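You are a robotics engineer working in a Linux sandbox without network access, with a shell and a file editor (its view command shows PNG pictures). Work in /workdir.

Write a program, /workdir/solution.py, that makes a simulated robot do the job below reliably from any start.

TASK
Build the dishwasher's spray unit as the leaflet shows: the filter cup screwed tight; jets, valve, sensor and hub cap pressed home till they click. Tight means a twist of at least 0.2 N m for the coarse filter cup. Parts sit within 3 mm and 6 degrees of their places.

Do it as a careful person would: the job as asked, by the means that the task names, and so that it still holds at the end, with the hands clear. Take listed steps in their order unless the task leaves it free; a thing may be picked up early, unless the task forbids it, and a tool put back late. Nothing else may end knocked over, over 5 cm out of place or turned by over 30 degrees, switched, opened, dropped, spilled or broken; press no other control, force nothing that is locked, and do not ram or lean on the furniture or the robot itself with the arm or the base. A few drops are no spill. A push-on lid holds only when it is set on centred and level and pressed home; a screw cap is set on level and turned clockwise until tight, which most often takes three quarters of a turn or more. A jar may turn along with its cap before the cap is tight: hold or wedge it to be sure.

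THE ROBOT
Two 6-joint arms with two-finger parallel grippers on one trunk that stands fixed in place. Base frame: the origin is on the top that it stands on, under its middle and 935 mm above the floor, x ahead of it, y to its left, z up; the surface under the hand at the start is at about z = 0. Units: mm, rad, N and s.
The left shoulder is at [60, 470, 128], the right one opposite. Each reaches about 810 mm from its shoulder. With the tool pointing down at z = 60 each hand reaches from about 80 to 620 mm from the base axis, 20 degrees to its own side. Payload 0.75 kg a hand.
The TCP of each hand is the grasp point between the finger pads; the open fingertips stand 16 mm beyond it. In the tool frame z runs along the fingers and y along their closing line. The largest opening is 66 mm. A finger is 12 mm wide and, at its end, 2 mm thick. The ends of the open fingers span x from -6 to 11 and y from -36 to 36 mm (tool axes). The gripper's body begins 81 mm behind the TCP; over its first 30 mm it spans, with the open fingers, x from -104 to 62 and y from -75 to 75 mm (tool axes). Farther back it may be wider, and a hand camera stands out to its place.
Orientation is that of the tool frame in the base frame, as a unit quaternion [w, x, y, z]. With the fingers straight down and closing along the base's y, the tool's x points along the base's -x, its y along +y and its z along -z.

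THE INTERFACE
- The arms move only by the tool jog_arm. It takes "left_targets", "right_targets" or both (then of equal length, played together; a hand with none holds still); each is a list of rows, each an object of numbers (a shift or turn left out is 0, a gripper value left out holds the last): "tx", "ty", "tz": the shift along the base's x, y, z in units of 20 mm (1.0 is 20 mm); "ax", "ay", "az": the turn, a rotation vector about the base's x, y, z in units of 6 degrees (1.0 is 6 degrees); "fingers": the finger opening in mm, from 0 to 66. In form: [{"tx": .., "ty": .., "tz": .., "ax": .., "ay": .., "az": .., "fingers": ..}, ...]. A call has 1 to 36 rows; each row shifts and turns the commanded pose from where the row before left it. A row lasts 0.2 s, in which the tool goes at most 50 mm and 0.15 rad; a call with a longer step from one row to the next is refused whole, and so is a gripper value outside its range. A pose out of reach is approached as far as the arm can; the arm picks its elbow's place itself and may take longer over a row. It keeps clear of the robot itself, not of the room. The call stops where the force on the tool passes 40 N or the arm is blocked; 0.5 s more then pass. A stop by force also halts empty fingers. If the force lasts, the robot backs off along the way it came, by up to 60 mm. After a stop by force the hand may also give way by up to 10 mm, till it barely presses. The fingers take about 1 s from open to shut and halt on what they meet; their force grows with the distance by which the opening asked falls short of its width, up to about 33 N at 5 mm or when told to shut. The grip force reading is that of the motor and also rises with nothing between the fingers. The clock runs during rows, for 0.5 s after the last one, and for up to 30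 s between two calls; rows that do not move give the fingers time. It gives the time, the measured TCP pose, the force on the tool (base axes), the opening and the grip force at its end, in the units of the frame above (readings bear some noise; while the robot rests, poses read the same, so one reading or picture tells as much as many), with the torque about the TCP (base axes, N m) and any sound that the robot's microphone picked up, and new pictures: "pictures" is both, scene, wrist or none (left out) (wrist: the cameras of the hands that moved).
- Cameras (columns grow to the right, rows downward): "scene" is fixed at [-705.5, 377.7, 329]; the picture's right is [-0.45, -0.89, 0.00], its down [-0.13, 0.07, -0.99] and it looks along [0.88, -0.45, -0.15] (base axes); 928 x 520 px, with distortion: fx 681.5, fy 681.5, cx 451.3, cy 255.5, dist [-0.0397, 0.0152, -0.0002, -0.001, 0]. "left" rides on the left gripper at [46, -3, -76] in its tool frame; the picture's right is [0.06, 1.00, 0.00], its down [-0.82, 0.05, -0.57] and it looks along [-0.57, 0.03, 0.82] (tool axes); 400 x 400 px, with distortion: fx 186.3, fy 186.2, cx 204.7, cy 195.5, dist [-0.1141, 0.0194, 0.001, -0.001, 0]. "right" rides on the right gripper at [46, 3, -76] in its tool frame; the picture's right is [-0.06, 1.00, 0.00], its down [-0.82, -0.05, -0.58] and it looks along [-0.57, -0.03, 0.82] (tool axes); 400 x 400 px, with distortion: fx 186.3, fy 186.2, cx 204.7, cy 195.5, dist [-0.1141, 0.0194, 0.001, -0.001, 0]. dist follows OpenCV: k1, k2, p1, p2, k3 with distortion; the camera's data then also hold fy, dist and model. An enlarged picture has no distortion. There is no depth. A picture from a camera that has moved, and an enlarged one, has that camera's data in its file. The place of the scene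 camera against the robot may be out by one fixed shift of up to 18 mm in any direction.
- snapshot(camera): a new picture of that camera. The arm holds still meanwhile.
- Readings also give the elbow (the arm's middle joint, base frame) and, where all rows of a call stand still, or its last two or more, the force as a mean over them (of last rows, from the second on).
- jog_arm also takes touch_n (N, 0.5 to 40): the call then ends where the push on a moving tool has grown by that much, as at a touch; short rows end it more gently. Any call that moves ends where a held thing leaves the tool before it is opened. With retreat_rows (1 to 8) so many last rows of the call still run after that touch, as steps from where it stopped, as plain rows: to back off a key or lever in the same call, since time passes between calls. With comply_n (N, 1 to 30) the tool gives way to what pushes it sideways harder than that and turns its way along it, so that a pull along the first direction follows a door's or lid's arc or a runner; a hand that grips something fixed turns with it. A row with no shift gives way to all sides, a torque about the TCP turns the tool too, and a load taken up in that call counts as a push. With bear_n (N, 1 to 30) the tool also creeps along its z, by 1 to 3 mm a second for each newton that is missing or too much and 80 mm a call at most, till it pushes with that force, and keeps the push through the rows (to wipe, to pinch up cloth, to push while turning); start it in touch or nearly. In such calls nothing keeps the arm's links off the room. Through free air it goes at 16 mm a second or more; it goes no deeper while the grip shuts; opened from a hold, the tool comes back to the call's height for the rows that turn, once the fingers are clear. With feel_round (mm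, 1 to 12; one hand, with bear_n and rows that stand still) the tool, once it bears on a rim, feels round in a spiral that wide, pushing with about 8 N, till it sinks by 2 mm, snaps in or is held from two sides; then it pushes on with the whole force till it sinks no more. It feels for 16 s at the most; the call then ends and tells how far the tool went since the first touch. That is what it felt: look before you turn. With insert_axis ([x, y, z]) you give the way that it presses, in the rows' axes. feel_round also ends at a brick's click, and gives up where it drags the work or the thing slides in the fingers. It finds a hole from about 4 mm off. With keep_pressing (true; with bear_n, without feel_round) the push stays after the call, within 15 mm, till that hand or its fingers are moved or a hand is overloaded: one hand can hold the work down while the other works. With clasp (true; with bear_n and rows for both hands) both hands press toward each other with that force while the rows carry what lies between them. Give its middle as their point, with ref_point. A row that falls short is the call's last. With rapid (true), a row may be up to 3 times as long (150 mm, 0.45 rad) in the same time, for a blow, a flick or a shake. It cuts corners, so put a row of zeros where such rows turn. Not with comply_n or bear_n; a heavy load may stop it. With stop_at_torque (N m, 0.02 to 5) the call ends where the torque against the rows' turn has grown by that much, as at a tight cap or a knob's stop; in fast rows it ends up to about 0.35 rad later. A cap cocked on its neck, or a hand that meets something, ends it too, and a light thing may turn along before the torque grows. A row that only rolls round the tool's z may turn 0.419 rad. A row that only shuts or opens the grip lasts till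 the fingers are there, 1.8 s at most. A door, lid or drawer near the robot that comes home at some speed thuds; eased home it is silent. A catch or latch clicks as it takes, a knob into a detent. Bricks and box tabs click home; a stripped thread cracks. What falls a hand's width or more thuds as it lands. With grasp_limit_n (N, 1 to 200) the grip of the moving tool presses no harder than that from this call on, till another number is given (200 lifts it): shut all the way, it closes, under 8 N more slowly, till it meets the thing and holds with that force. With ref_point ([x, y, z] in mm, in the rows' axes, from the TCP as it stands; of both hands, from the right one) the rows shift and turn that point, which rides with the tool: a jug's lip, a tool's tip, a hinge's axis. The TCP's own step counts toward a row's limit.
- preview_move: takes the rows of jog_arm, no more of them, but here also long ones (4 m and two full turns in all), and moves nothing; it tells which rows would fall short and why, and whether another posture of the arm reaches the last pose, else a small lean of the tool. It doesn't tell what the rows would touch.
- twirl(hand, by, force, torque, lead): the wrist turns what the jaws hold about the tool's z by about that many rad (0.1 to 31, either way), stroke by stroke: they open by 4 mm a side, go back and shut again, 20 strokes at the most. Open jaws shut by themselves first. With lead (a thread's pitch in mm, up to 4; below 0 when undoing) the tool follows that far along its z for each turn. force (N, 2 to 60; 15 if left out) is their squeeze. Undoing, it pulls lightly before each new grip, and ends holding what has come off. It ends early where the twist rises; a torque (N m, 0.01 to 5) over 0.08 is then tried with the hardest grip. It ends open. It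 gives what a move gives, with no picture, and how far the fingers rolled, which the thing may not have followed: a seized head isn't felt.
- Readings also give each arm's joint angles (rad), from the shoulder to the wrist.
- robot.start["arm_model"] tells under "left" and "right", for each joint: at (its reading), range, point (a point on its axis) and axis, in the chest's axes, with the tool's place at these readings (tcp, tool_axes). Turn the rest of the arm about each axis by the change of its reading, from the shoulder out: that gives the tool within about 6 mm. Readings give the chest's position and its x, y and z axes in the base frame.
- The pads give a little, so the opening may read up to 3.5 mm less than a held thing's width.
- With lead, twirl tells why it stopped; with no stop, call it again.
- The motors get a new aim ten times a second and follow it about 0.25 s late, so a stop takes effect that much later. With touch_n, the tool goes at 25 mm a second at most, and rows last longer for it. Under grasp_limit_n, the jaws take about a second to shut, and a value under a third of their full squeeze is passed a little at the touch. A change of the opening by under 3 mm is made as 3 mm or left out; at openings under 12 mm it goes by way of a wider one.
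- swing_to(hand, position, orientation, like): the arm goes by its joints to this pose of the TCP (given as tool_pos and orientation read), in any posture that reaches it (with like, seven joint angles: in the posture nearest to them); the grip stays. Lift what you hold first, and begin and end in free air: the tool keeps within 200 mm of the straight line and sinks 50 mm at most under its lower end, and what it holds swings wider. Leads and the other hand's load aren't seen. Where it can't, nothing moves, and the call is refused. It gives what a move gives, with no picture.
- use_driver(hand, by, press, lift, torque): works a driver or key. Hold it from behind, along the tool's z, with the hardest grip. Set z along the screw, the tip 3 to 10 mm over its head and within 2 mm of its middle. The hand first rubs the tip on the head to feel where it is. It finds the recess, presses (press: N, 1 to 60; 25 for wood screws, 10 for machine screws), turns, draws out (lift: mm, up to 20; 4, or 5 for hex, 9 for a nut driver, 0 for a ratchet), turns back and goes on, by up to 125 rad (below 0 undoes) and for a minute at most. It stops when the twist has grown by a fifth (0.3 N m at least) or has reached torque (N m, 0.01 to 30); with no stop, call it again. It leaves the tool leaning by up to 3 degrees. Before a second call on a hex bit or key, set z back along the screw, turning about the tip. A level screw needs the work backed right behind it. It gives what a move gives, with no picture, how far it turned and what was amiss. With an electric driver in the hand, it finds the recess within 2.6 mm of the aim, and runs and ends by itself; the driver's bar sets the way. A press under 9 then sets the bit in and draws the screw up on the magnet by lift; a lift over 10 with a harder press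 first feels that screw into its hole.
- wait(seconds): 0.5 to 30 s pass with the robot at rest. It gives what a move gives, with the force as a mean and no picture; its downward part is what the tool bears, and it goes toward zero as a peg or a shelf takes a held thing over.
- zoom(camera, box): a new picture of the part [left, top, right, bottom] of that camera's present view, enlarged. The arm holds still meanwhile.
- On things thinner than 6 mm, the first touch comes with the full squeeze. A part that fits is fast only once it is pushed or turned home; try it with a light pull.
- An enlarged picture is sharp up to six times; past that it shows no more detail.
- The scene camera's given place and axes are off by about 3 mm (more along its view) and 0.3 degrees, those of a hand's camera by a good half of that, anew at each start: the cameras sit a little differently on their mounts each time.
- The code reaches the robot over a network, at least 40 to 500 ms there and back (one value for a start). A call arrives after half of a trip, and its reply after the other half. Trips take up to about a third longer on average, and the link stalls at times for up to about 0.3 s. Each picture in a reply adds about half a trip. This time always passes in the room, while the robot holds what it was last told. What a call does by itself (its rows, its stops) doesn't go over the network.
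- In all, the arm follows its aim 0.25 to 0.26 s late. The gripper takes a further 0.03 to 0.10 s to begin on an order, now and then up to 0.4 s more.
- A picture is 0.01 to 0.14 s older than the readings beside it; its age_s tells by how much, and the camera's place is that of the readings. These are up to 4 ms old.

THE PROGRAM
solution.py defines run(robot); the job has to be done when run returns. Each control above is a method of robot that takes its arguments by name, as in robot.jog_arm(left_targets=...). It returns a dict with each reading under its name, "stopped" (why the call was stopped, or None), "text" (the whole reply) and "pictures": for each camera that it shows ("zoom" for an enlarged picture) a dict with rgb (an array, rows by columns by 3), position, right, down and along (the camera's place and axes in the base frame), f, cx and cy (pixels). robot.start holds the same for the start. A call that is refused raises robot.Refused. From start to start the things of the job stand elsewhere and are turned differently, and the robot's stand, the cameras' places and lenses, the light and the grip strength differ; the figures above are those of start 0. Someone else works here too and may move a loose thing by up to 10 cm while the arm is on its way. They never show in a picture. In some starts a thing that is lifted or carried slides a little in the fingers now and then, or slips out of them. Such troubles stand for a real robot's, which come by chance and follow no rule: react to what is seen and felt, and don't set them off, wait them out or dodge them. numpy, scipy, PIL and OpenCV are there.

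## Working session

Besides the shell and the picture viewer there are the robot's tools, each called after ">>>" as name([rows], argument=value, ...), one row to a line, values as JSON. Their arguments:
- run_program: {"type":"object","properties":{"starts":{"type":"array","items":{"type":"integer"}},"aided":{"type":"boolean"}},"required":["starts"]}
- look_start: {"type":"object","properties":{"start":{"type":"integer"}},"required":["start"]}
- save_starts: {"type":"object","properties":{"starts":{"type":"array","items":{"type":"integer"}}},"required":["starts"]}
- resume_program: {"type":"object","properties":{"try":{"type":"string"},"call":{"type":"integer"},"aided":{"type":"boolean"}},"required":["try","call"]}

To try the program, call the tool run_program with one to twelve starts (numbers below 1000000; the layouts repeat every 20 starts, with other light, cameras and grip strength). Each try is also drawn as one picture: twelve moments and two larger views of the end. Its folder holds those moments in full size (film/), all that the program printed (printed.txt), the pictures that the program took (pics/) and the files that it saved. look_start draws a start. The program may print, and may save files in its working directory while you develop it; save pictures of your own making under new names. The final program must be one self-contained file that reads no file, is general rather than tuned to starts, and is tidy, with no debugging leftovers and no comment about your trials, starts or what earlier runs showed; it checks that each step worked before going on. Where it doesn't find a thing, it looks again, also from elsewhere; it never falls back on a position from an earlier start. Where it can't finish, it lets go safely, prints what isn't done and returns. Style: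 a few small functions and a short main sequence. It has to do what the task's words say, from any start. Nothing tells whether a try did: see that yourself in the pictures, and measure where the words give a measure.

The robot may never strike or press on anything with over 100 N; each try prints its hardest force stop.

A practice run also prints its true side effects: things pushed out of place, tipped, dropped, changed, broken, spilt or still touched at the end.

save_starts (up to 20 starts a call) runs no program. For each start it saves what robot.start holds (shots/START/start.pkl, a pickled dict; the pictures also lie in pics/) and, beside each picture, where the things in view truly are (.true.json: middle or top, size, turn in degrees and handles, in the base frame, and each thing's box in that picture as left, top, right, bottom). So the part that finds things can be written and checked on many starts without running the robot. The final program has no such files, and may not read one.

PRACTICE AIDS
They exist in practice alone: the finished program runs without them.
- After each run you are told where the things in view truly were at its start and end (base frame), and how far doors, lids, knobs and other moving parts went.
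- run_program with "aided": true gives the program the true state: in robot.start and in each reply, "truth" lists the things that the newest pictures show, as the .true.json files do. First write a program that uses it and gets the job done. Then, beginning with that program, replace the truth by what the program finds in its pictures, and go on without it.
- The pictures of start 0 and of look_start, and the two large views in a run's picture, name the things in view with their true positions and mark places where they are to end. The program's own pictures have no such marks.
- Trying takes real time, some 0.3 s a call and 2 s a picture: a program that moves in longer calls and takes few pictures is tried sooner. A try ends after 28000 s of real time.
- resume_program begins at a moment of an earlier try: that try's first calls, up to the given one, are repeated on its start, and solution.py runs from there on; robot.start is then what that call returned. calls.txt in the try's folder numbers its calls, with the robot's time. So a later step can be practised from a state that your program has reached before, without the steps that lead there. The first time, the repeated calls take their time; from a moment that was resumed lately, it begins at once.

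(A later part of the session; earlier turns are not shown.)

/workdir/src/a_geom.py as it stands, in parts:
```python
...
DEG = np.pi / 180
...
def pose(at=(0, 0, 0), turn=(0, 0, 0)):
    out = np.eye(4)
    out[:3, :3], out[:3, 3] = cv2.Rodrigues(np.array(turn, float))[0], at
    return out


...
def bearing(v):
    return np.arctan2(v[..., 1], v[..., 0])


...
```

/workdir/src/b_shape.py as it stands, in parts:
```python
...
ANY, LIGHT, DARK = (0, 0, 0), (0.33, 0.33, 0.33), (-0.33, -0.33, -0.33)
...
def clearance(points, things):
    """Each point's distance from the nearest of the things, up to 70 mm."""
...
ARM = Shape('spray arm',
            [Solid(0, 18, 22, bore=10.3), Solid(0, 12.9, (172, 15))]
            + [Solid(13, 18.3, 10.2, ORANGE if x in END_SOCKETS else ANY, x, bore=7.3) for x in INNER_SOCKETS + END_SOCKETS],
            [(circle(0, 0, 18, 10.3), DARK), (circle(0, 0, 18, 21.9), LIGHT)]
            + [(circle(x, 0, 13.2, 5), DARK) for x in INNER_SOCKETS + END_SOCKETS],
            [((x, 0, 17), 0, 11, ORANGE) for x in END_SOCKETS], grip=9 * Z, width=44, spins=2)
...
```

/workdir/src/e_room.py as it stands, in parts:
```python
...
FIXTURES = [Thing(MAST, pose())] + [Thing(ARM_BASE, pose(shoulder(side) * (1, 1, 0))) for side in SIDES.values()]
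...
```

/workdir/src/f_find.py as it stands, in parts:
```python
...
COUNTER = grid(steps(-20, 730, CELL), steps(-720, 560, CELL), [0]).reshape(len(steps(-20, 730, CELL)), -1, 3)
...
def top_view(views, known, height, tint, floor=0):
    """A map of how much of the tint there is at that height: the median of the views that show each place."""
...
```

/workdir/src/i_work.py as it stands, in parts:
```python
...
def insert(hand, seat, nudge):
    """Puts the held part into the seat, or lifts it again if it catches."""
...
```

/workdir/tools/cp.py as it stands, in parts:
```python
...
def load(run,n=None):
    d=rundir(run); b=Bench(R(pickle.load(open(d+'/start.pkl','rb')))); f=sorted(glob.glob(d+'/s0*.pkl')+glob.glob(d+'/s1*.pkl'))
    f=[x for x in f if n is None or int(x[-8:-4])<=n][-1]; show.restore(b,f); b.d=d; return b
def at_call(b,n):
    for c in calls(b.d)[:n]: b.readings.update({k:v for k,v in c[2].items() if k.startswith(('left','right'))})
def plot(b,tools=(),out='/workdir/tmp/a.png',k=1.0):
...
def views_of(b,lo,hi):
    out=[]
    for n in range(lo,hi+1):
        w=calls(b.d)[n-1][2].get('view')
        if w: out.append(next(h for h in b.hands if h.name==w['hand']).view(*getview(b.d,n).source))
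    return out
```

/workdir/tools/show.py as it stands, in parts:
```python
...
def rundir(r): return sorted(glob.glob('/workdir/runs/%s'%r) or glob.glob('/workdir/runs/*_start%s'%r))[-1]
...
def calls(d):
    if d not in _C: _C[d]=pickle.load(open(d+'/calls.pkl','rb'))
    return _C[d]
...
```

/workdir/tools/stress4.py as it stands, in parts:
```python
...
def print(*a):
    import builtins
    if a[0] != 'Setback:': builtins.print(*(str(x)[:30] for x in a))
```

```bash
cd /workdir; cat src/i_work.py
```

```text
# ---------------------------------------------------------------- taking and fitting the parts

GRIP_BEARS = 0.85     # the push that a grip bears without slipping, as a share of its squeeze


def easiest_tool(hand, tools, opening, part, seat=None):
    tool, _ = space_at(hand, seat, part)[0].easiest(tools, opening, RISE + (seat.mouth if seat else 0))
    if tool is None:
        raise NoRoom('no room for the hand at the %s' % part.shape.name)
    return tool


def holds(hand, width):
    return -5 < hand.opening - width < 1.5


def shut_on(hand, shape, width, squeeze):
    hand.grip(0, grasp_limit_n=squeeze)
    log('grip', hand.opening, hand.readings[hand.name + '_gripper_force'])
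    if not holds(hand, width):
        raise Trouble('the fingers missed the %s' % shape.name)


def pick(hold, part, slack):
    """Looks closely at the part and lifts it, unless it turns out to lie otherwise than planned for, by more than the slack."""
    hand, shape, expected = hold.hand, part.shape, part.pose
    tool = easiest_tool(hand, hold.tools(part), shape.gape(hold.grasp), part)
    travel(hand, up(tool, RISE), wide(shape.gape(hold.grasp)))
    seen = examine(hand, part)
    if norm(part.at - expected[:3, 3]) > slack or part.axis @ expected[:3, 2] < 0.99:
        return
    tool = seen @ inv(expected) @ tool
    hand.settle(up(tool, 18), 1.2, 2, stride=10, fingers=shape.gape(hold.grasp))
    hand.settle(tool, 0.7, 3, stride=6)
    log('at grasp', g6(tool, hand.tool))
    if hand.above(tool) > 4:
        raise Trouble('the fingers do not get round the %s' % shape.name)
    shut_on(hand, shape, shape.span(hold.grasp), shape.squeeze)
    hand.held, hand.grasp, hand.picked_at = part, hold.grasp, tool @ inv(hold.grasp)
    hand.glide(up(tool, RISE), 12)
    check_grasp(hand)


def let_go(hand):
    opening, hand.held = hand.held.shape.gape(hand.grasp) if hand.held else min(hand.opening + 10, 66), None
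    hand.grip(opening)
    hand.glide(up(hand.tool, 25), 8)


def set_down(hand, place, floor):
    part = hand.held
    hand.settle(up(place @ hand.grasp, 5), 1, 2, stride=10)
    hand.glide(up(place @ hand.grasp, -0.7), 2)
    log('set down', g6(place, part.pose))
    let_go(hand)
    part.floor = floor
    part.pose = part.rested()


def prop(hand, seat):
    """Sets the shut fingers on the spray arm's other end, so that a push on this seat can't lever the cap off."""
    arm = hand.bench.fitted(ARM)
    spot, (tool, _) = prop_spot(arm, seat), prop_pose(hand, seat)
    if tool is None:
        raise NoRoom('no room to hold the spray arm down')
    expected = put(arm.pose, spot)
    travel(hand, up(tool, RISE), wide(0))
    tool = moved(tool, (put(sight_guide(hand, ARM, spot), spot) - expected) * (1, 1, 0))
    hand.grip(0, grasp_limit_n=200)
    hand.settle(tool, 0.8, 3, stride=10)
    hand.glide(up(tool, -10), 3)
    log('prop', hand.name, g6(up(tool, -10), hand.tool))


def go_to_work(hand, tool, seat, opening=None):
    is_propped = seat and seat.guide is ARM
    if is_propped:
        prop(hand.other, seat)
    travel(hand, tool, opening, alone=not is_propped)


def lift_prop(hand, seat):
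    if seat.guide is ARM:
        hand.glide(up(hand.tool, 25), 6)


def push(pushes):
    """Has each hand of these (hand, tool pose, newtons) push down from that pose, all at once."""
    targets = {}
    for hand, tool, force in pushes:
        q = hand.joints_at(tool)
        targets[hand.name + '_targets'] = hand.rows(np.linspace(hand.aim, hand.aim_for(q, 0) + hand.load(q, -force * Z), 4)[1:])
    hand.call('jog_arm', **targets)


def press(hand, seat, goal, most):
    """Pushes toward the goal ever harder, till it clicks, catches, skids or bears that force. Tells whether it clicked."""
    bench, propped, force, heights = hand.bench, hand.other.tool, 3, [hand.above(goal)]

    def push_with(newtons):
        pushes = [(hand, up(goal, hand.above(goal)), newtons)]
        push(pushes + [(hand.other, propped, newtons * abs(seat.at[0]) / END_SOCKETS[1])] * (seat.guide is ARM))

    with suppress(Trouble):
        while force <= most and 'snap' not in bench.heard and heights[-1] > -3.5:
            before = norm(gap(goal, hand.tool)[:2])
            push_with(force)
            log('  push', force, g6(goal, hand.tool), hand.readings[hand.name + '_ft_force'], g6(propped, hand.other.tool)[:3], hand.readings[hand.other.name + '_ft_force'])
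            heights.append(hand.above(goal))
            is_caught = force >= 15 and heights[-1] > max(heights[2] - 0.4, seat.mouth - 2)
            if hand.held and (is_caught or norm(gap(goal, hand.tool)[:2]) > max(before + 1.5, 2.8)):
                break
            force += 3 * (heights[-1] > heights[-2] - 2)
    push_with(0)
    return 'snap' in bench.heard


def lower(hand, goal, height, depth):
    """Eases the tool this far past a height above the goal at which it may catch. Tells whether it got by."""
    hand.settle(up(goal, height + 3.5), stride=12)
    log('above', g6(up(goal, height + 3.5), hand.tool))
    hand.glide(up(goal, height - depth), 2.2)
    log('  lower', float(height - depth), g6(goal, hand.tool), hand.readings[hand.name + '_ft_force'])
    return hand.above(goal) < height - depth / 2


def seat_in_sight(hand, seat):
    """The held part's pose in the seat, as the hand sees it, turned as little as may be."""
    guide = sight_guide(hand, seat.guide, np.add(seat.at, seat.mouth * Z))
    frames = seat.frame(guide) @ spins(seat.shape.spins if seat.shape.spins <= 2 else 720)
    return frames[np.argmax(frames[:, :3, 1] @ hand.held.pose[:3, 1])]


def enters(hand, seat, place):
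    """Tries to put the held part into that place. Tells whether it went in far enough to be let go."""
    part, goal = hand.held, place @ hand.grasp
    if seat.fit == 'tight':
        lower(hand, goal, seat.mouth, 3)
        press(hand, seat, goal, 6)
        return check_grasp(hand) and norm((seat_in_sight(hand, seat)[:3, 3] - part.middle)[:2]) < 2
    if seat.fit == 'click':
        lower(hand, goal, seat.mouth, 3)
        start = hand.tool
        if press(hand, seat, goal, GRIP_BEARS * hand.readings[hand.name + '_gripper_force']):
            return True
        return hand.above(start) < -1.5 and check_grasp(hand) and norm(seat_in_sight(hand, seat)[:3, 3] - part.at) < seat.mouth - 1.5
    if not all(lower(hand, goal, height, 7) for height in (seat.mouth, *seat.ledges)):
        return False
    hand.glide(goal, 5)
    log('  down', g6(goal, hand.tool), hand.readings[hand.name + '_ft_force'])
    return hand.above(goal) < 7


def insert(hand, seat, nudge):
    """Puts the held part into the seat, or lifts it again if it catches."""
    bench, part, place = hand.bench, hand.held, seat_in_sight(hand, seat)
    if enters(hand, seat, moved(place, nudge)):
        is_home = seat.fit == 'loose' or 'snap' in bench.heard
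        bench.loose.remove(part)
        bench.fitted(seat.guide).bears.append(seated(bench, seat, is_home=is_home, hinge=hand.tool[:3, 1]))
        let_go(hand)
        log('FITTED', part.shape.name, is_home, after(hand, bench.fitted(seat.guide).bears[-1]))
    else:
        hand.glide(up(place @ hand.grasp, seat.mouth + RISE), 9)
        check_grasp(hand)
    lift_prop(hand.other, seat)


def first_plan(bench, parts, goals):
    """A plan for the part in hand, or else for the nearest of these that has any. Returns the part, too."""
    for hand in bench.hands:
        if hand.held:
            return hand.held, plan(bench, hand.held, [Hold(hand, hand.grasp)], goals)
    trouble = Trouble('the %s is not to be found' % goals[0].shape.name)
    for part in sorted(parts, key=lambda part: (not part.sureness, norm(part.at - bench.sump.at))):
        is_unsure = part.shape.disc and part.is_lying and not part.sureness
        try:
            steps_ahead = plan(bench, part, [part] + [Thing(part.shape, part.pose @ part.shape.flip)] * bool(is_unsure), goals)
        except Trouble as reason:
            trouble = reason
            continue
        part.pose = steps_ahead[0].pose
        return part, steps_ahead
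    raise trouble


def bring(bench, parts, goals):
    """Takes one of the parts to one of the goals, setting it down and taking it anew wherever that is needed."""
    nudges = [0 * Z, 0 * Z, *circle(0, 0, 0, 1.2)[::9]]
    for move in range(20):
        part, (first, second, *_) = first_plan(bench, parts, goals)
        parts = [part]
        if isinstance(second, Hold):
            pick(second, part, 5 + move)
            continue
        hand, seat = first.hand, second.seat
        tool = easiest_tool(hand, first.tools(second), part.shape.gape(first.grasp), part, seat)
        go_to_work(hand, up(tool, RISE + (seat.mouth if seat else 0)), seat)
        if check_grasp(hand):
            insert(hand, seat, nudges.pop(0)) if seat else set_down(hand, tool @ inv(first.grasp), 0)
        if second in goals and not hand.held:
            return
        if not nudges:
            break
    raise Trouble('the %s does not get to its place' % part.shape.name)


def install(bench, seats):
    bring(bench, [part for part in bench.loose if part.shape is seats[0].shape], [seated(bench, seat) for seat in seats])


def clear_away(bench):
    """Moves those loose parts into the open that the spray arm would shut in."""
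    for part in [part for part in bench.loose if part.shape is not ARM and not stays_in_reach(bench, part, part)]:
        clutter = cKDTree(np.vstack([bench.clutter] + [fixture.points for fixture in FIXTURES]))
        bring(bench, [part], [place for place in resting_places(bench, part)
                              if norm(place.at - bench.sump.at) > 260 and clutter.query(place.at)[0] > 150])


def pressing_pose(bench, part):
    """The hand, and its pose, with which the fingertips best rest on a part in its seat: across its hinge if they can."""
    seat, options = part.seat, []
    for hand in bench.hands:
        space, help_cost = space_at(hand, seat, part)
        for slant in (0, 18, 33):
            tools = touches(part.at + (part.shape.height - 10) * Z, [slant])
            for chosen, extra in (abs(tools[:, :3, 1] @ part.hinge) < 0.4, 0), (..., 25):
                tool, cost = space.easiest(tools[chosen], part.shape.gape(np.eye(4)), RISE + seat.mouth + 10)
                options.append((cost + help_cost + slant + extra, hand, tool))
    cost, hand, tool = min(options, key=lambda option: option[0])
    if cost == np.inf:
        raise NoRoom('no room to press the %s' % part.shape.name)
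    return hand, up(tool, 10)


def squeeze_upright(bench, part):
    """Grips a part that sticks in its seat. Returns the hand, and its pose with the fingertips on the part once that is home."""
    seat, shape, (hand, goal) = part.seat, part.shape, pressing_pose(bench, part)
    expected, gape = part.at, shape.gape(np.eye(4))
    go_to_work(hand, up(goal, RISE + seat.mouth), seat, wide(gape))
    goal = moved(goal, put(sight_guide(hand, seat.guide, np.add(seat.at, seat.mouth * Z)), seat.at) - expected)
    hand.settle(up(goal, seat.mouth + 5), 1, 2, stride=10, fingers=gape)
    hand.settle(up(goal, seat.mouth - 3 - shape.height + shape.grip[2] - shape.bite), 0.7, 3, stride=5)
    hand.grip(0, grasp_limit_n=min(shape.squeeze, 15))
    log('  squeezed', hand.opening, g6(goal, hand.tool), 'slant', np.arccos(-goal[2, 2]) / DEG, 'hinge', goal[:3, 1] @ part.hinge)
    part.hinge, part.presses = goal[:3, 1], part.presses + 1
    return hand, goal


def take_out(hand, part):
    """Lifts a part that is gripped in its seat, to be set down in the open and taken anew."""
    bench, hold = hand.bench, Hold(hand, inv(part.pose) @ hand.tool)
    place = plan(bench, part, [hold], resting_places(bench, part))[1]
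    hand.picked_at = easiest_tool(hand, hold.tools(place), part.shape.gape(hold.grasp), part) @ inv(hold.grasp)
    hand.grip(0, grasp_limit_n=200)
    hand.glide(up(hand.tool, RISE), 6)
    if holds(hand, part.shape.width):
        hand.held, hand.grasp = Thing(part.shape, part.pose, sureness=-1), hold.grasp
        bench.fitted(part.seat.guide).bears.remove(part)
        bench.loose.append(hand.held)


def press_home(bench, part):
    """Presses a part home with the fingertips set apart. One that has just failed to click this way is taken out."""
    seat, shape, (hand, goal) = part.seat, part.shape, squeeze_upright(bench, part)
    if seat.fit == 'click' and part.presses % 2 == 0 and holds(hand, shape.width) and 'snap' not in bench.heard:
        take_out(hand, part)
        raise Trouble('the %s does not click' % shape.name)
    is_upright, may_be_mute = hand.opening < shape.width + 1.5, seat.fit == 'tight' or part.was_home
    hand.grip(shape.gape(np.eye(4)), grasp_limit_n=200)
    hand.glide(up(goal, seat.mouth + 5), 6)
    if is_upright:
        hand.grip(shape.width * (0.8 if seat.fit == 'tight' else 0.45))
        lower(hand, goal, seat.mouth, 4)
        part.is_home = press(hand, seat, goal, 30 if part.was_home else 36) or may_be_mute and abs(hand.above(goal)) < 2.5
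    log('  ended', hand.above(goal), hand.opening)
    if hand.above(goal) < -2.5 and not part.is_home:
        bench.fitted(seat.guide).bears.remove(part)
    hand.glide(up(goal, seat.mouth + 20), 9)
    lift_prop(hand.other, seat)
    log('PRESSED', shape.name, bool(part.is_home), after(hand, part))
    if not part.is_home:
        raise Trouble('the %s is not home' % shape.name)


def take_to_turn(bench, part, angle, squeeze):
    """Grips a fitted part from above, so that the wrist can turn it by that angle. Returns the hand."""
    seat, grasp, options = part.seat, grasps(part.shape)[0], []
    for hand in bench.hands:
        space = Space(hand, without=[part])
        for tool in Hold(hand, grasp).tools(part):
            sweep = np.array([rolled(tool, turn) for turn in steps(0, angle, 0.3)])
            cost = strain(hand.side, sweep).max()
            if cost < np.inf and abs(np.diff(joints_for(hand.side, sweep)[:, 5])).max() < 1:
                openings = np.pad([part.shape.width] * (len(sweep) - 2), 1, constant_values=part.shape.gape(grasp))
                options += [(cost, hand, tool)] * bool(min(map(space.room, sweep, openings)) > 1)
    if not options:
        raise NoRoom('no room to turn the %s' % part.shape.name)
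    _, hand, tool = min(options, key=lambda option: option[0])
    expected = part.at
    travel(hand, up(tool, RISE + 10), part.shape.gape(grasp))
    sight_guide(hand, SUMP, (0, 0, DECK))
    tool = moved(tool, measure(hand.look(part.points), part, (2, 2, 2, 0.005, 0.005, 0), 5)[:3, 3] - expected)
    hand.settle(up(tool, 16), 1, 2)
    hand.settle(tool, 0.6, 3, stride=6)
    shut_on(hand, part.shape, part.shape.width, squeeze)
    return hand


def rolled(tool, angle):
    """The tool turned anticlockwise about the upright line through its fingertips."""
    tip = put(tool, PINCH)
    return pose(tip, angle * Z) @ pose(-tip) @ tool


def screw_tight(bench, cup, stroke=-3.9, pitch=4.0):
    """Turns the cup clockwise by its flange till the twist has grown well past what counts as tight."""
    free_twists = []
    for _ in range(5):
        hand = take_to_turn(bench, cup, stroke, 24)
        start = hand.tool
        for angles in np.linspace(0, stroke, 66)[1:].reshape(-1, 5):
            hand.jog([hand.aim_for(hand.joints_at(up(rolled(start, angle), angle * pitch / (2 * np.pi))), 0) for angle in angles])
            twist = hand.readings[hand.name + '_moment'][2]
            log('  turn', float(angles[-1]), hand.readings[hand.name + '_moment'], hand.readings[hand.name + '_ft_force'], g6(start, hand.tool)[2], 'lag %.4f' % (hand.aim[5] - hand.joints[5]))
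            cup.is_home = len(free_twists) > 0 and twist > np.median(free_twists) + 0.27
            if cup.is_home:
                break
            free_twists.append(min(twist, 0.2))
        cup.pose = up(cup.pose, hand.tool[2, 3] - start[2, 3])
        let_go(hand)
        if cup.is_home:
            log('TIGHT', after(hand, cup))
            return
    raise Trouble('the filter cup does not get tight')


def nearer_hand(bench, point):
    return min(bench.hands, key=lambda hand: norm(point - shoulder(hand.side)))


def go_over(bench, point, part):
    """Takes the nearer hand to that point, to look at the part. Returns the hand."""
    hand = nearer_hand(bench, point)
    travel(hand, easiest_tool(hand, touches(point), 66, part), 66)
    return hand


def search_seats(bench):
    """Looks whether a missing part has dropped into the seat that it was meant for."""
    for seat in next_seats(bench):
        part = seated(bench, seat, is_home=seat.fit == 'loose', hinge=X)
        if bench.lacks(seat.shape) and sticks_in(go_over(bench, part.middle + (seat.mouth + 50) * Z, part), seat):
            bench.fitted(seat.guide).bears.append(part)


def slide_back(bench):
    """Drags the sump by its hub back to where it stood at first, so that it covers and hems in no part."""
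    sump, grasp, hand = bench.sump, grasps(SUMP)[0], nearer_hand(bench, bench.site)
    expected, way, space = sump.at, (bench.site - sump.at) * (1, 1, 0), Space(hand, without=sump.family())
    tools = sump.pose @ spins(16) @ grasp
    ends = pose(1.3 * way) @ tools
    suits = [abs(end[:3, 1] @ unit(way)) > 0.6 and space.room(end, 66) > 1 for end in ends]
    tool = easiest_tool(hand, tools[suits & (strain(hand.side, ends) < np.inf)], SUMP.gape(grasp), sump)
    travel(hand, up(tool, 70 + RISE), wide(SUMP.gape(grasp)))
    tool = moved(tool, sight_guide(hand, SUMP, SUMP.height * Z)[:3, 3] - expected)
    hand.settle(tool, 1, 3, stride=12, fingers=SUMP.gape(grasp))
    shut_on(hand, SUMP, SUMP.width, 200)
    aim = goal = moved(tool, way)
    for _ in range(4):
        hand.glide(aim, 7)
        log('  drag', g6(goal, hand.tool), hand.readings[hand.name + '_ft_force'])
        short = gap(hand.tool, goal)[:3] * (1, 1, 0)
        if norm(short) < 7:
            break
        aim = moved(aim, np.clip(0.7 * short, -20, 20))
    hand.glide(hand.tool)
    sump.move_to(moved(sump.pose, gap(tool, hand.tool)[:3] * (1, 1, 0)))
    let_go(hand)
    log('SLID', way, g6(goal, hand.tool))


def arm_angle(bench):
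    """How far the spray arm has to turn to lie along the sump."""
    return (gap(bench.fitted(ARM).pose, bench.sump.pose)[5] + np.pi / 2) % np.pi - np.pi / 2


def straighten_arm(bench):
    """Turns the spray arm back along the sump if it has swung round on its hub."""
    arm = bench.fitted(ARM)
    for _ in range(4):
        hand = go_over(bench, arm.at + 90 * Z, arm)
        sight_guide(hand, SUMP, (0, 0, DECK))
        sight_arm(hand, 0.35)
        angle = arm_angle(bench)
        log('arm angle', angle / DEG)
        if abs(angle) < 2.5 * DEG:
            return
        hand = take_to_turn(bench, arm, angle, 8)
        hand.glide(rolled(hand.tool, angle))
        let_go(hand)
        arm.move_to(moved(arm.pose, np.r_[0, 0, 0, angle * Z]))
    raise Trouble('the spray arm does not lie along the sump')
```

```bash
cd /workdir; cat rg; echo; cat tools/cp.py | head -60; grep -nE 'TROUBLE|\* |plan|FITTED|REFUSED' runs/045_start130/log.txt | awk -F: '$1>0' | sed -n '1,400p' | cut -c1-170 | awk '{ if ($2+0>=780) print }' | head -70
```

```text
#!/bin/bash
# rg RUN lo hi [drop pattern] : log lines of these calls
awk -v a=$2 -v b=$3 '$1+0>=a && $1+0<=b' /workdir/runs/$1/log.txt | grep -vE "\.cand|${4:-XXXX}" | tr -s ' ' | sed -E 's/^ ?([0-9]+) [0-9.]+ /\1 /; s/\[ /[/g; s/-0\. /0 /g; s/\. / /g' | cut -c1-${5:-110}

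"""load(run, n) -> Bench restored from a checkpoint, offline"""
import sys,time; sys.path.insert(0,'/workdir/tools')
import show
from show import *
L=[]; show.log=lambda *a: L.append(a)
src=open('/workdir/src/z_dev.py').read()
exec('import pickle as _pickle\n'+src[src.index('def g6'):src.index('class _Spy')]+src[src.index('def tell'):src.index('def crop')]+src[src.index('def _pack'):src.index('def checkpoint')]+src[src.index('def restore'):src.index('_init = ')],show.__dict__)
from show import *
class R:
    class Refused(Exception): pass
    def __init__(s,start): s.start=start
def load(run,n=None):
    d=rundir(run); b=Bench(R(pickle.load(open(d+'/start.pkl','rb')))); f=sorted(glob.glob(d+'/s0*.pkl')+glob.glob(d+'/s1*.pkl'))
    f=[x for x in f if n is None or int(x[-8:-4])<=n][-1]; show.restore(b,f); b.d=d; return b
def at_call(b,n):
    for c in calls(b.d)[:n]: b.readings.update({k:v for k,v in c[2].items() if k.startswith(('left','right'))})
def plot(b,tools=(),out='/workdir/tmp/a.png',k=1.0):
    W=int(1300*k);H=int(800*k); im=np.full((H,W,3),255,np.uint8); px=lambda p:np.c_[(600-p[:,1])*k,(750-p[:,0])*k].round().astype(np.int32)
    for p,u in zip(b.clutter,px(b.clutter)): cv2.circle(im,tuple(u.tolist()),2,(int(255-p[2]*.9),150,int(p[2]*.9)),-1)
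    for t in b.things:
        for so in t.shape.solids: cv2.polylines(im,[cv2.convexHull(px(put(t.pose,so.corners())))],True,(0,130,0))
    for h,T in tools:
        for u in px(put(T,hand_points(20)[0])): cv2.circle(im,tuple(u.tolist()),1,(0,0,255) if h.side>0 else (255,0,0),-1)
        for seg in link_points(h.side,joints_for(h.side,T)): cv2.polylines(im,[px(seg)],False,(0,0,0),2)
    cv2.imwrite(out,im)
def views_of(b,lo,hi):
    out=[]
    for n in range(lo,hi+1):
        w=calls(b.d)[n-1][2].get('view')
        if w: out.append(next(h for h in b.hands if h.name==w['hand']).view(*getview(b.d,n).source))
    return out
505: 781 1516.2    * jog_arm  heard: snap
507: 785 1520.9 FITTED wash jet True 0.76 94 [ 0.2  0.7 -0.3  1.5 -0.4 -0. ] guide 0.56 60 [-0.5  0.7 -0.2]
509: 786 1524.4 plan wash jet 4.29 (379,-360,-59) > R45 > seat120
512: 789 1538.3 plan wash jet 4.32 (377,-360,120) > R45 > seat120
520: 798 1559.0 plan wash jet 2.71 R45 > seat120
535: 822 1599.4    * jog_arm  heard: snap
537: 826 1604.1 FITTED wash jet True 0.78 95 [ 0.4 -0.3 -0.2 -0.8 -1.5  0. ] guide 0.75 93 [ 0.6  0.5 -0.5]
539: 827 1607.6 plan wash jet 4.16 (44,131,134) > L39 > seat-50
540: 828 1613.5 TROUBLE no clear way for the left hand
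545: 863 1663.6 plan wash jet 4.89 (44,131,134) > L52 > seat-50
548: 866 1686.0 plan wash jet 11.41 (46,130,-45) > L90 > (290,270,-90) > L39 > seat-50
554: 876 1717.1 plan wash jet 11.14 L90 > (290,270,-90) > L39 > seat-50
558: 883 1741.5 plan wash jet 3.86 (289,270,-89) > L39 > seat-50
566: 892 1761.3 plan wash jet 1.97 L39 > seat-50
584: 914 1798.4    * jog_arm  heard: snap
586: 918 1803.1 FITTED wash jet True 0.61 99 [-0.2  0.4 -0.1  0.9  0.6 -0. ] guide 0.64 80 [-0.6  0.1 -1.1]
588: 919 1806.7 TROUBLE the wash jet is not to be found
593: 955 1860.5 TROUBLE the wash jet is not to be found
614:1020 1996.4    * jog_arm  heard: snap
619:1024 2003.0 plan drive jet 3.66 (357,38,175) > L52 > seat155
622:1028 2019.4 plan drive jet 11.62 (359,38,-2) > L90 > (245,45,180) > L52 > seat155
628:1038 2056.6 plan drive jet 10.97 L90 > (245,45,180) > L52 > seat155
632:1044 2081.4 plan drive jet 3.64 (244,45,179) > L52 > seat155
640:1054 2099.9 plan drive jet 2.37 L52 > seat155
657:1075 2136.2    * jog_arm  heard: snap
659:1079 2141.0 FITTED drive jet True 0.65 100 [-0.   0.8 -0.2  3.   0.5  0.1] guide 0.71 79 [-0.6  2.2 -0.9]
661:1080 2144.5 plan drive jet 4.01 (348,185,-129) > L39 > seat-155
664:1083 2158.6 plan drive jet 4.49 (348,185,55) > L39 > seat-155
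665:1085 2170.5    * jog_arm stopped in row 7 (left hand): the force on the tool passed its limit at 47 N (the readings are from after the stop); the commanded pose is no
666:1085 2170.5 TROUBLE stopped in row 7 (left hand): the force on the tool passed its limit at 47 N (the readings are from after the stop); the commanded pose is now the
668:1089 2179.4 plan drive jet 5.93 (348,185,55) > L52 > seat-155
669:1091 2188.1 TROUBLE the left hand did not arrive
674:1128 2239.1 plan drive jet 8.50 (348,185,55) > L39 > seat-155
675:1130 2272.9    * jog_arm stopped in row 25 (left hand): the force on the tool passed its limit at 40 N (the readings are from after the stop); the commanded pose is n
676:1130 2272.9 TROUBLE stopped in row 25 (left hand): the force on the tool passed its limit at 40 N (the readings are from after the stop); the commanded pose is now th
685:1173 2334.1 plan drive jet 4.03 (347,185,-120) > L39 > seat-155
688:1176 2359.2 plan drive jet 9.82 (347,186,55) > L52 > seat-155
689:1179 2383.4 TROUBLE the left hand did not arrive
694:1217 2436.7 plan drive jet 11.73 (347,186,55) > L90 > (335,135,-150) > L39 > seat-155
700:1226 2483.3 plan drive jet 11.39 L90 > (200,45,29) > L39 > seat-155
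704:1232 2504.4 plan drive jet 4.04 (200,45,29) > L39 > seat-155
712:1239 2518.4 plan drive jet 1.88 L38 > seat-155
721:1250 2540.5 TROUBLE the spray arm is not where it was
727:1291 2618.0 plan drive jet 5.84 (202,40,29) > L52 > seat-155
735:1301 2652.8 plan drive jet 4.19 L52 > seat-155
751:1323 2695.6    * jog_arm  heard: snap
753:1327 2700.3 FITTED drive jet True 0.78 89 [ 0.2  0.6 -0.1  1.9 -0.6  0. ] guide 0.92 60 [-0.2  0.6 -1.7]
```

```bash
cd /workdir; ./rg 045_start130 1079 1131 XXXX 200 | head -40; ./rg 045_start130 1173 1180 XXXX 200;  ./rg 045_start130 1232 1292 XXXX 160 | head -40; cat tools/stress4.py; ls runs/045_start130 | grep -v '^v\|^d' | head -60 | tr '\n' ' '
```

```text
1079 FITTED drive jet True 0.65 100 [0 0.8 -0.2 3 0.5 0.1] guide 0.71 79 [-0.6 2.2 -0.9]
1080 === step cpu 407
1080 plan drive jet 4.01 (348,185,-129) > L39 > seat-155
1083 see drive jet 0.68 126 [0 0 0 0 0 0.]
1083 disc drive jet 0.41 -0.66 lying facing 0.86 
1083 plan drive jet 4.49 (348,185,55) > L39 > seat-155
1085 * jog_arm stopped in row 7 (left hand): the force on the tool passed its limit at 47 N (the readings are from after the stop); the commanded pose is now the measured one stopped in row 7 (left ha
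1085 TROUBLE stopped in row 7 (left hand): the force on the tool passed its limit at 47 N (the readings are from after the stop); the commanded pose is now the measured one
1089 === step cpu 413
1089 plan drive jet 5.93 (348,185,55) > L52 > seat-155
1091 TROUBLE the left hand did not arrive
1128 sump again [0.6 0.3 0 0 0 0 ]
1128 arm again 0.50 [-0.1 -0.1 -0.3 0 0 0.6]
1128 found 1 []
1128 === step cpu 430
1128 plan drive jet 8.50 (348,185,55) > L39 > seat-155
1130 * jog_arm stopped in row 25 (left hand): the force on the tool passed its limit at 40 N (the readings are from after the stop); the commanded pose is now the measured one stopped in row 25 (left 
1130 TROUBLE stopped in row 25 (left hand): the force on the tool passed its limit at 40 N (the readings are from after the stop); the commanded pose is now the measured one
1173 sump again [0.7 0.5 0 0 0 0 ]
1173 arm again 0.49 [0 -0.5 -0.2 0 0 0.3]
1173 found 1 []
1173 === step cpu 461
1173 plan drive jet 4.03 (347,185,-120) > L39 > seat-155
1176 see drive jet 0.70 126 [0 0 0 0 0 -0.]
1176 disc drive jet 0.56 -0.51 lying facing 0.86 
1176 plan drive jet 9.82 (347,186,55) > L52 > seat-155
1179 TROUBLE the left hand did not arrive
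1232 plan drive jet 4.04 (200,45,29) > L39 > seat-155
1234 see drive jet 0.74 126 [0 0 0 0 0 -0.]
1234 disc drive jet 2.63 1.20 lying facing 0.86 
1236 at grasp [-0.1 -0.2 1.4 -0.2 0 0.2]
1237 grip 12.60 32.90
1239 see drive jet 0.61 61
1239 in hand [0.2 0.4 1.7 0.2 1.1 0.3]
1239 disc drive jet 2.39 1.20 lying facing 0.98 
1239 plan drive jet 1.88 L38 > seat-155
1242 see spray arm 0.57 82 [-0.2 -1 0.4 0.4 -0.8 1 ]
1243 close spray arm 0.67 127 [0.3 0.6 -1.2 0 0.1 0 ]
1246 prop right [0.4 0 1.2 -0.1 -0.1 -0.3]
1248 see drive jet 0.54 60
1248 in hand [0.8 -0.2 -1.2 0 -0.8 0 ]
1248 disc drive jet 2.86 1.20 up facing 0.97 
1249 see spray arm 0.00 0 [0 0 0 0 0 0.]
1250 see spray arm 0.98 21 [-1 1.9 -0.2 0 0 0 ]
1250 TROUBLE the spray arm is not where it was
1255 set down [0.8 -0.6 0.3 0 -0.2 0.1]
1291 sump again [-0.4 0.6 0 0 0 0.1]
1291 arm again 0.54 [-0.5 -0.8 -0.1 0 0 -0.1]
1291 found 1 []
1291 === step cpu 541
1291 plan drive jet 5.84 (202,40,29) > L52 > seat-155
_call = Hand.call
def _call2(self, control, **kw):
    if not hasattr(_Dev, 'rng'): _Dev.rng = np.random.default_rng(int(abs(self.robot.start['left_tool_pos'][0]) * 10) + int(abs(self.robot.start['right_tool_pos'][1]) * 1000) + int(self.robot.start['pictures']['left']['rgb'].sum()))
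    rows = kw.get(self.name + '_targets'); stack = [f.name for f in _tb.extract_stack()]
    if self.held and rows and len(rows) > 7 and 'free_hands' not in stack and not self.bench.setbacks and _Dev.rng.random() < (.03 if self.held.shape.disc else .22 if self.held.shape in (CAP, ARM) else .015):
        k = int(_Dev.rng.integers(2, len(rows) - 2)); rows[k]['fingers'] = min(self.opening + 12, 66.0)
        log('DROP', self.held.shape.name, k, len(rows), [s for s in stack if s in ('travel', 'lower', 'pick', 'set_down', 'enters')]); _call(self, control, **{self.name + '_targets': rows[:k + 3]})
        log('DROPPED at', self.held.middle); self.forget_aim(); raise Trouble('forced drop of ' + self.held.shape.name)
    return _call(self, control, **kw)
Hand.call = _call2
def print(*a):
    import builtins
    if a[0] != 'Setback:': builtins.print(*(str(x)[:30] for x in a))
calls.pkl calls.txt film film.png log.txt map0070.png map0169.png map0470.png map0511.png map0680.png map0863.png map0955.png map0996.png map1128.png map1173.png map1217.png map1291.png pics printed.txt s0070.pkl s0102.pkl s0131.pkl s0169.pkl s0192.pkl s0221.pkl s0239.pkl s0282.pkl s0308.pkl s0349.pkl s0370.pkl s0470.pkl s0511.pkl s0535.pkl s0561.pkl s0598.pkl s0680.pkl s0732.pkl s0786.pkl s0827.pkl s0863.pkl s0919.pkl s0955.pkl s0996.pkl s1024.pkl s1080.pkl s1089.pkl s1128.pkl s1173.pkl s1217.pkl s1291.pkl s1328.pkl solution.py start.pkl 
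```

```bash
cd /workdir; cat > /tmp/a.py <<'E'
import sys; sys.path.insert(0,'/workdir/tools')
from cp import *
np.set_printoptions(precision=2,suppress=True,linewidth=200)
b=load('045_start130',1080)
C=calls(b.d)
for n in list(range(1081,1092))+list(range(1128,1131))+list(range(1174,1180)):
    c=C[n-1]; r=c[2]
    if 'left_tool_pos' in r: print(n,c[0],len(c[1].get('left_targets',[])),len(c[1].get('right_targets',[])),np.array(r['left_tool_pos']),np.delete(r['left_joint angles'],2),np.array(r['left_ft_force']),r['left_elbow'],r['stopped'] and 'STOP')
print(b.sump.at, bearing(b.sump.pose[:,0])/DEG,[ (t.shape.name,t.at) for t in b.loose])
h=b.hands[0]; T=[]
for n in (1083,1085,1091,1130,1179):
    at_call(b,n); T.append((h,h.tool))
plot(b,T[1:2]+T[3:4])
E
python3 /tmp/a.py
```

```text
1081 jog_arm 0 18 [ 381.  -108.2  166.6] [0.92 0.64 1.1  0.79 0.72 2.16] [ 1.8 -1.7 -0.7] [197.2, 288.9, 333.1] None
1082 jog_arm 29 0 [338.5 182.1  41.2] [ 1.14  0.55  1.65 -0.72  1.46  2.34] [-0.7  0.1 -0.4] [148.0, 281.0, 351.8] None
1084 jog_arm 36 0 [355.2 194.6 122.6] [ 0.37  0.31  1.78  0.88  1.41 -1.97] [ 5.7 -2.  -0.6] [198.2, 417.1, 395.9] None
1085 jog_arm 7 0 [369.8 192.3  95.3] [ 0.33  0.37  1.83  0.99  1.32 -2.31] [-0.9  0.1  0.9] [214.0, 416.9, 387.2] STOP
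1086 jog_arm 1 0 [369.6 192.5  95.3] [ 0.33  0.36  1.83  0.99  1.32 -2.3 ] [ 0.8 -0.6  1.8] [214.0, 416.9, 387.2] None
1087 jog_arm 5 0 [370.8 191.1 153.1] [ 0.33  0.27  1.76  0.96  1.41 -2.17] [-0.1  0.1 -0.6] [190.1, 424.9, 400.9] None
1088 swing_to 0 0 [370.6 191.  153.4] [ 0.33  0.27  1.76  0.97  1.41 -2.17] [-1.8  1.1  0. ] [190.1, 424.9, 400.9] None
1089 jog_arm 25 0 [289.8 394.7 229.7] [ 0.27 -0.4   1.96  0.06  1.56  0.3 ] [0.8 0.2 0.5] [1.0, 486.1, 428.1] None
1090 jog_arm 26 0 [368.  186.6  79.9] [ 0.42  0.32  1.83  0.8   1.16 -2.12] [-10.8   7.9  25.9] [197.0, 407.9, 395.0] None
1091 jog_arm 3 0 [368.  186.6  79.8] [ 0.42  0.32  1.83  0.8   1.16 -2.12] [-11.    8.1  25.3] [197.0, 407.9, 395.0] None
1129 jog_arm 0 9 [289.3 394.1 229.7] [ 0.27 -0.4   1.96  0.06  1.56  0.29] [ 0.8 -0.4 -0.2] [1.2, 486.0, 427.9] None
1130 jog_arm 27 0 [364.9 194.7  98. ] [ 0.34  0.36  1.82  0.95  1.34 -2.2 ] [ 1.  -0.9  2.2] [212.1, 416.1, 388.0] STOP
1174 jog_arm 0 9 [290.2 394.8 230. ] [ 0.27 -0.39  1.96  0.06  1.57  0.29] [ 0.7 -0.7  0.1] [1.9, 486.0, 428.2] None
1175 jog_arm 17 0 [337.5 181.5  41.2] [ 1.11  0.61  1.55 -0.65  1.57  2.38] [-0.8  1.2 -0.4] [157.2, 271.8, 340.0] None
1177 jog_arm 36 0 [359.6 191.7 131.3] [ 0.43  0.23  1.76  0.74  1.31 -1.95] [ 5.4 -2.4  0.5] [176.0, 416.9, 406.1] None
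1178 jog_arm 6 0 [366.  189.8  79.9] [ 0.42  0.31  1.85  0.8   1.16 -2.12] [-11.5   9.2  25.1] [195.0, 410.2, 396.1] None
1179 jog_arm 3 0 [366.2 189.8  79.9] [ 0.42  0.31  1.85  0.8   1.16 -2.12] [-13.    9.4  25.2] [195.0, 410.2, 396.1] None
[ 218.93 -132.23    0.  ] 2.561223450497958 [('drive jet', array([342.11, 178.15,   7.01]))]
```

View /workdir/tmp/a.png

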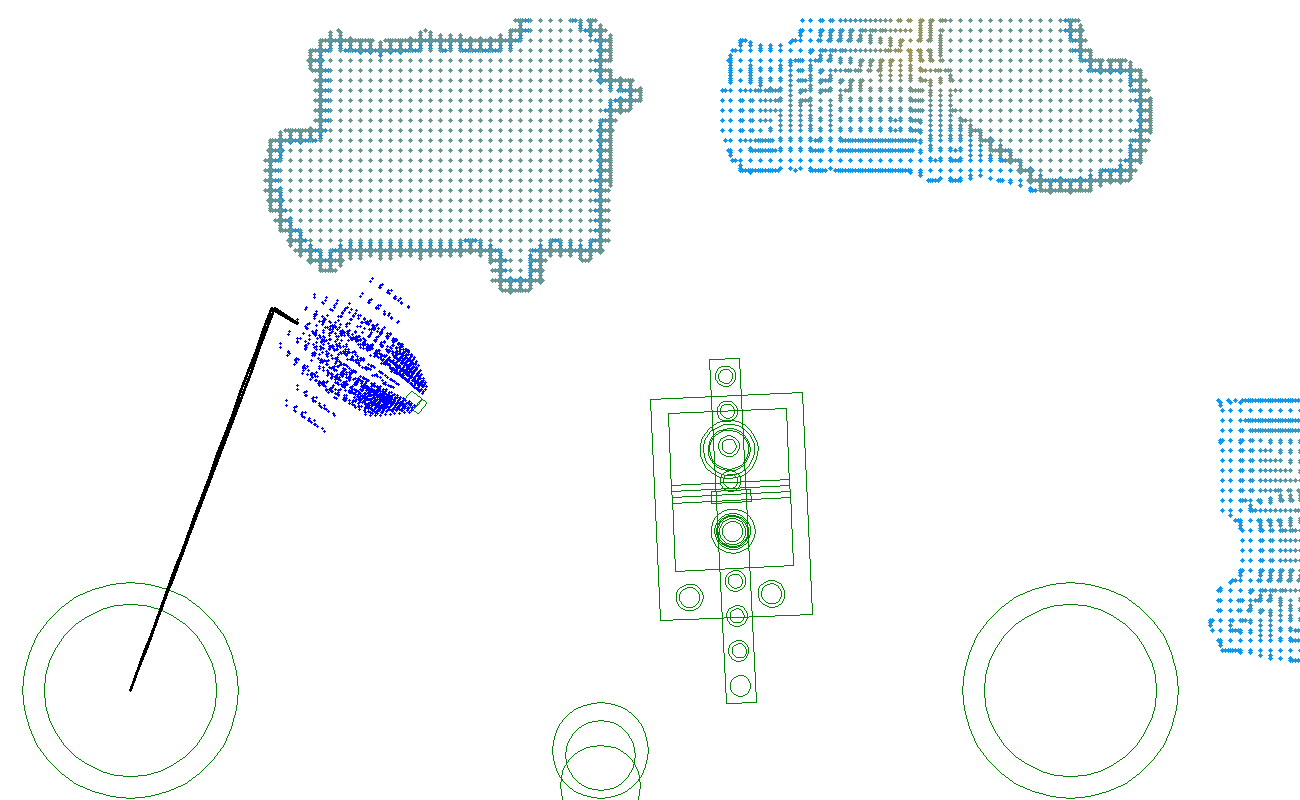

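```bash
cd /workdir; python3 - <<'E'
import cv2,numpy as np
a=cv2.imread('runs/045_start130/map0070.png'); b=cv2.imread('runs/044_start111/map0070.png') if 0 else None
import glob
m=sorted(glob.glob('runs/041_start110/map*.png'))[0]; b=cv2.imread(m)
print(a.shape,m)
cv2.imwrite('tmp/a.png',cv2.resize(np.vstack([a,b]),None,fx=2,fy=2,interpolation=cv2.INTER_NEAREST))
E
cat runs/045_start130/printed.txt | head; ls runs/045_start130/film; grep -l . shots/10/pics/*.true.json | head -3; python3 -c "
import json
for t in json.load(open('/workdir/shots/10/pics/000_scene.true.json')).get('things',[]) if isinstance(json.load(open('/workdir/shots/10/pics/000_scene.true.json')),dict) else json.load(open('/workdir/shots/10/pics/000_scene.true.json')): print(str(t)[:200])
"
```

```text
(301, 513, 3) runs/041_start110/map0070.png
The spray unit is built.
00_0s.png
01_51s.png
02_114s.png
03_232s.png
04_370s.png
05_565s.png
06_932s.png
07_1169s.png
08_1450s.png
09_1796s.png
10_2207s.png
11_2721s.png
shots/10/pics/000_left.true.json
shots/10/pics/000_right.true.json
shots/10/pics/000_scene.true.json
{'name': 'dishwasher sump', 'centre': [247.0, -134.0, 67.0], 'size': [220.0, 157.0, 135.0], 'yaw': 3.0, 'tilt': 0, 'foot_top_z': [0.0, 135.0], 'box': [354, 238, 514, 348]}
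{'name': 'fine filter tube', 'centre': [332.0, -273.0, 23.0], 'size': [52.0, 52.0, 47.0], 'yaw': -89.0, 'tilt': 0, 'foot_top_z': [0.0, 47.0], 'box': [456, 245, 472, 273]}
{'name': 'flat strainer', 'centre': [376.0, -434.0, 10.0], 'size': [158.0, 118.0, 21.0], 'yaw': -96.0, 'tilt': 0, 'foot_top_z': [0.0, 21.0], 'box': [472, 230, 568, 265]}
{'name': 'hub seal', 'centre': [244.0, 228.0, 4.0], 'size': [32.0, 30.0, 8.0], 'yaw': 147.0, 'tilt': 0, 'foot_top_z': [0.0, 8.0], 'box': [205, 371, 230, 389]}
{'name': 'bearing ring', 'centre': [257.0, -452.0, 5.0], 'size': [36.0, 34.0, 10.0], 'yaw': -99.0, 'tilt': 0, 'foot_top_z': [0.0, 10.0], 'box': [557, 255, 577, 268]}
{'name': 'bare spray arm', 'centre': [505.0, -312.0, 9.0], 'size': [340.0, 44.0, 18.0], 'yaw': -90.0, 'tilt': 0, 'foot_top_z': [0.0, 18.0], 'box': [360, 219, 480, 260]}
{'name': 'thrust ring', 'centre': [444.0, -134.0, 4.0], 'size': [30.0, 29.0, 8.0], 'yaw': 55.0, 'tilt': 0, 'foot_top_z': [0.0, 8.0], 'box': [365, 263, 381, 273]}
{'name': 'drain check valve', 'centre': [228.0, 75.0, 12.0], 'size': [20.0, 20.0, 24.0], 'yaw': -90.0, 'tilt': 0, 'foot_top_z': [0.0, 24.0], 'box': [316, 336, 331, 356]}
{'name': 'water sensor', 'centre': [334.0, 103.0, 10.0], 'size': [20.0, 20.0, 28.0], 'yaw': 48.0, 'tilt': 90, 'foot_top_z': [0.0, 20.0], 'box': [266, 318, 287, 331]}
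{'name': 'coarse filter cup', 'centre': [241.0, -336.0, 26.0], 'size': [58.0, 58.0, 70.0], 'yaw': -127.0, 'tilt': 78, 'foot_top_z': [-18.0, 70.0], 'box': [510, 249, 548, 288]}
{'name': 'wash jet', 'centre': [166.0, 17.0, 7.0], 'size': [14.0, 14.0, 19.0], 'yaw': 42.0, 'tilt': 90, 'foot_top_z': [0.0, 14.0], 'box': [372, 351, 387, 361]}
{'name': 'wash jet', 'centre': [288.0, -23.0, 7.0], 'size': [14.0, 14.0, 19.0], 'yaw': 10.0, 'tilt': 90, 'foot_top_z': [0.0, 14.0], 'box': [355, 309, 369, 321]}
{'name': 'wash jet', 'centre': [46.0, 130.0, 7.0], 'size': [14.0, 14.0, 19.0], 'yaw': 134.0, 'tilt': 90, 'foot_top_z': [0.0, 14.0], 'box': [342, 417, 357, 434]}
{'name': 'drive jet', 'centre': [349.0, 184.0, 7.0], 'size': [14.0, 14.0, 19.0], 'yaw': -124.0, 'tilt': 90, 'foot_top_z': [0.0, 14.0], 'box': [216, 332, 231, 342]}
{'name': 'wash jet', 'centre': [247.0, 33.0, 7.0], 'size': [14.0, 14.0, 19.0], 'yaw': 80.0, 'tilt': 90, 'foot_top_z': [0.0, 14.0], 'box': [336, 330, 350, 341]}
{'name': 'wash jet', 'centre': [321.0, 19.0, 7.0], 'size': [14.0, 14.0, 19.0], 'yaw': -59.0, 'tilt': 90, 'foot_top_z': [0.0, 14.0], 'box': [323, 308, 336, 321]}
```

View /workdir/tmp/a.png

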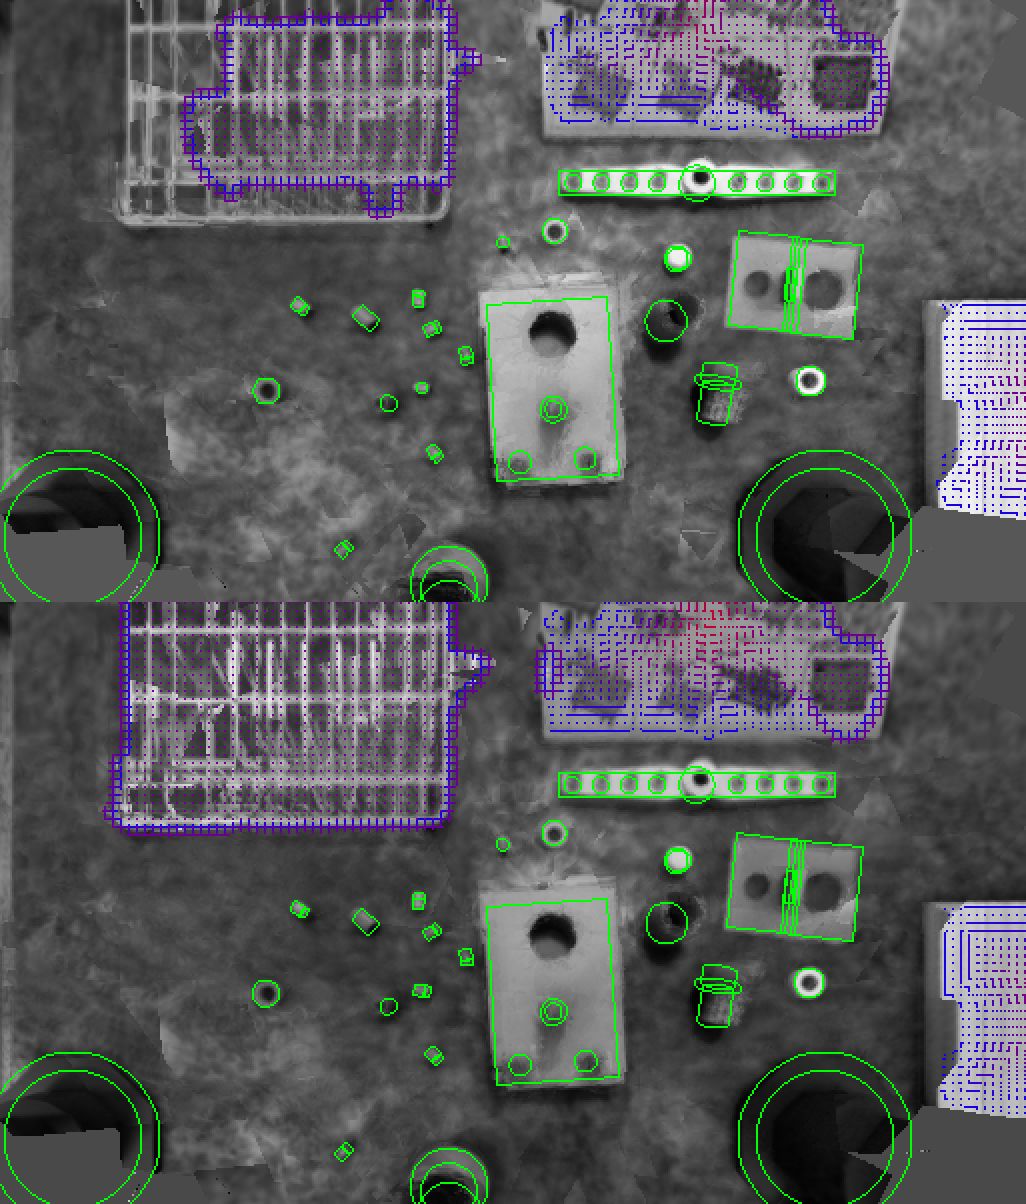

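```bash
cd /workdir; cat > tools/lights.py <<'E'
"""caches the light map of each dev run's survey in tmp/light/RUN.pkl"""
import sys,os; sys.path.insert(0,'/workdir/tools')
from cp import *
os.makedirs('/workdir/tmp/light',exist_ok=True)
for run in sys.argv[1:]:
    out='/workdir/tmp/light/%s.pkl'%run
    if os.path.exists(out): continue
    try:
        d=rundir(run); n=int(sorted(glob.glob(d+'/s0*.pkl'))[0][-8:-4])
        if n>200 or not os.path.exists(d+'/map%04d.png'%n): continue
        b=load(run,n); V=views_of(b,1,n); known=FIXTURES+[b.sump]+[t for t in b.loose if t.shape is ARM]
        pickle.dump((top_view(V,known,10,LIGHT),clearance(COUNTER,known),b.clutter,[(t.shape.name,t.pose) for t in b.loose]),open(out,'wb'))
    except Exception as e: print(run,repr(e)[:80])
E
ls runs | grep -E '^0(2[4-9]|3[0-6]|4[145])_' | wc -l; time (ls runs | grep -E '^0(2[4-9]|3[0-6]|4[145])_' | timeout 550 xargs -P2 -n20 python3 tools/lights.py); ls tmp/light | wc -l
```

```text
115
024_start3 IndexError('list index out of range')
026_start26 IndexError('list index out of range')
026_start27 IndexError('list index out of range')
026_start28 IndexError('list index out of range')
026_start29 IndexError('list index out of range')
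026_start30 IndexError('list index out of range')
026_start31 IndexError('list index out of range')
026_start32 IndexError('list index out of range')
026_start33 IndexError('list index out of range')
026_start34 IndexError('list index out of range')
026_start35 IndexError('list index out of range')
034_start53 IndexError('list index out of range')
035_start53 IndexError('list index out of range')
87
real	0m49.656s
user	1m15.324s
sys	0m4.692s
```

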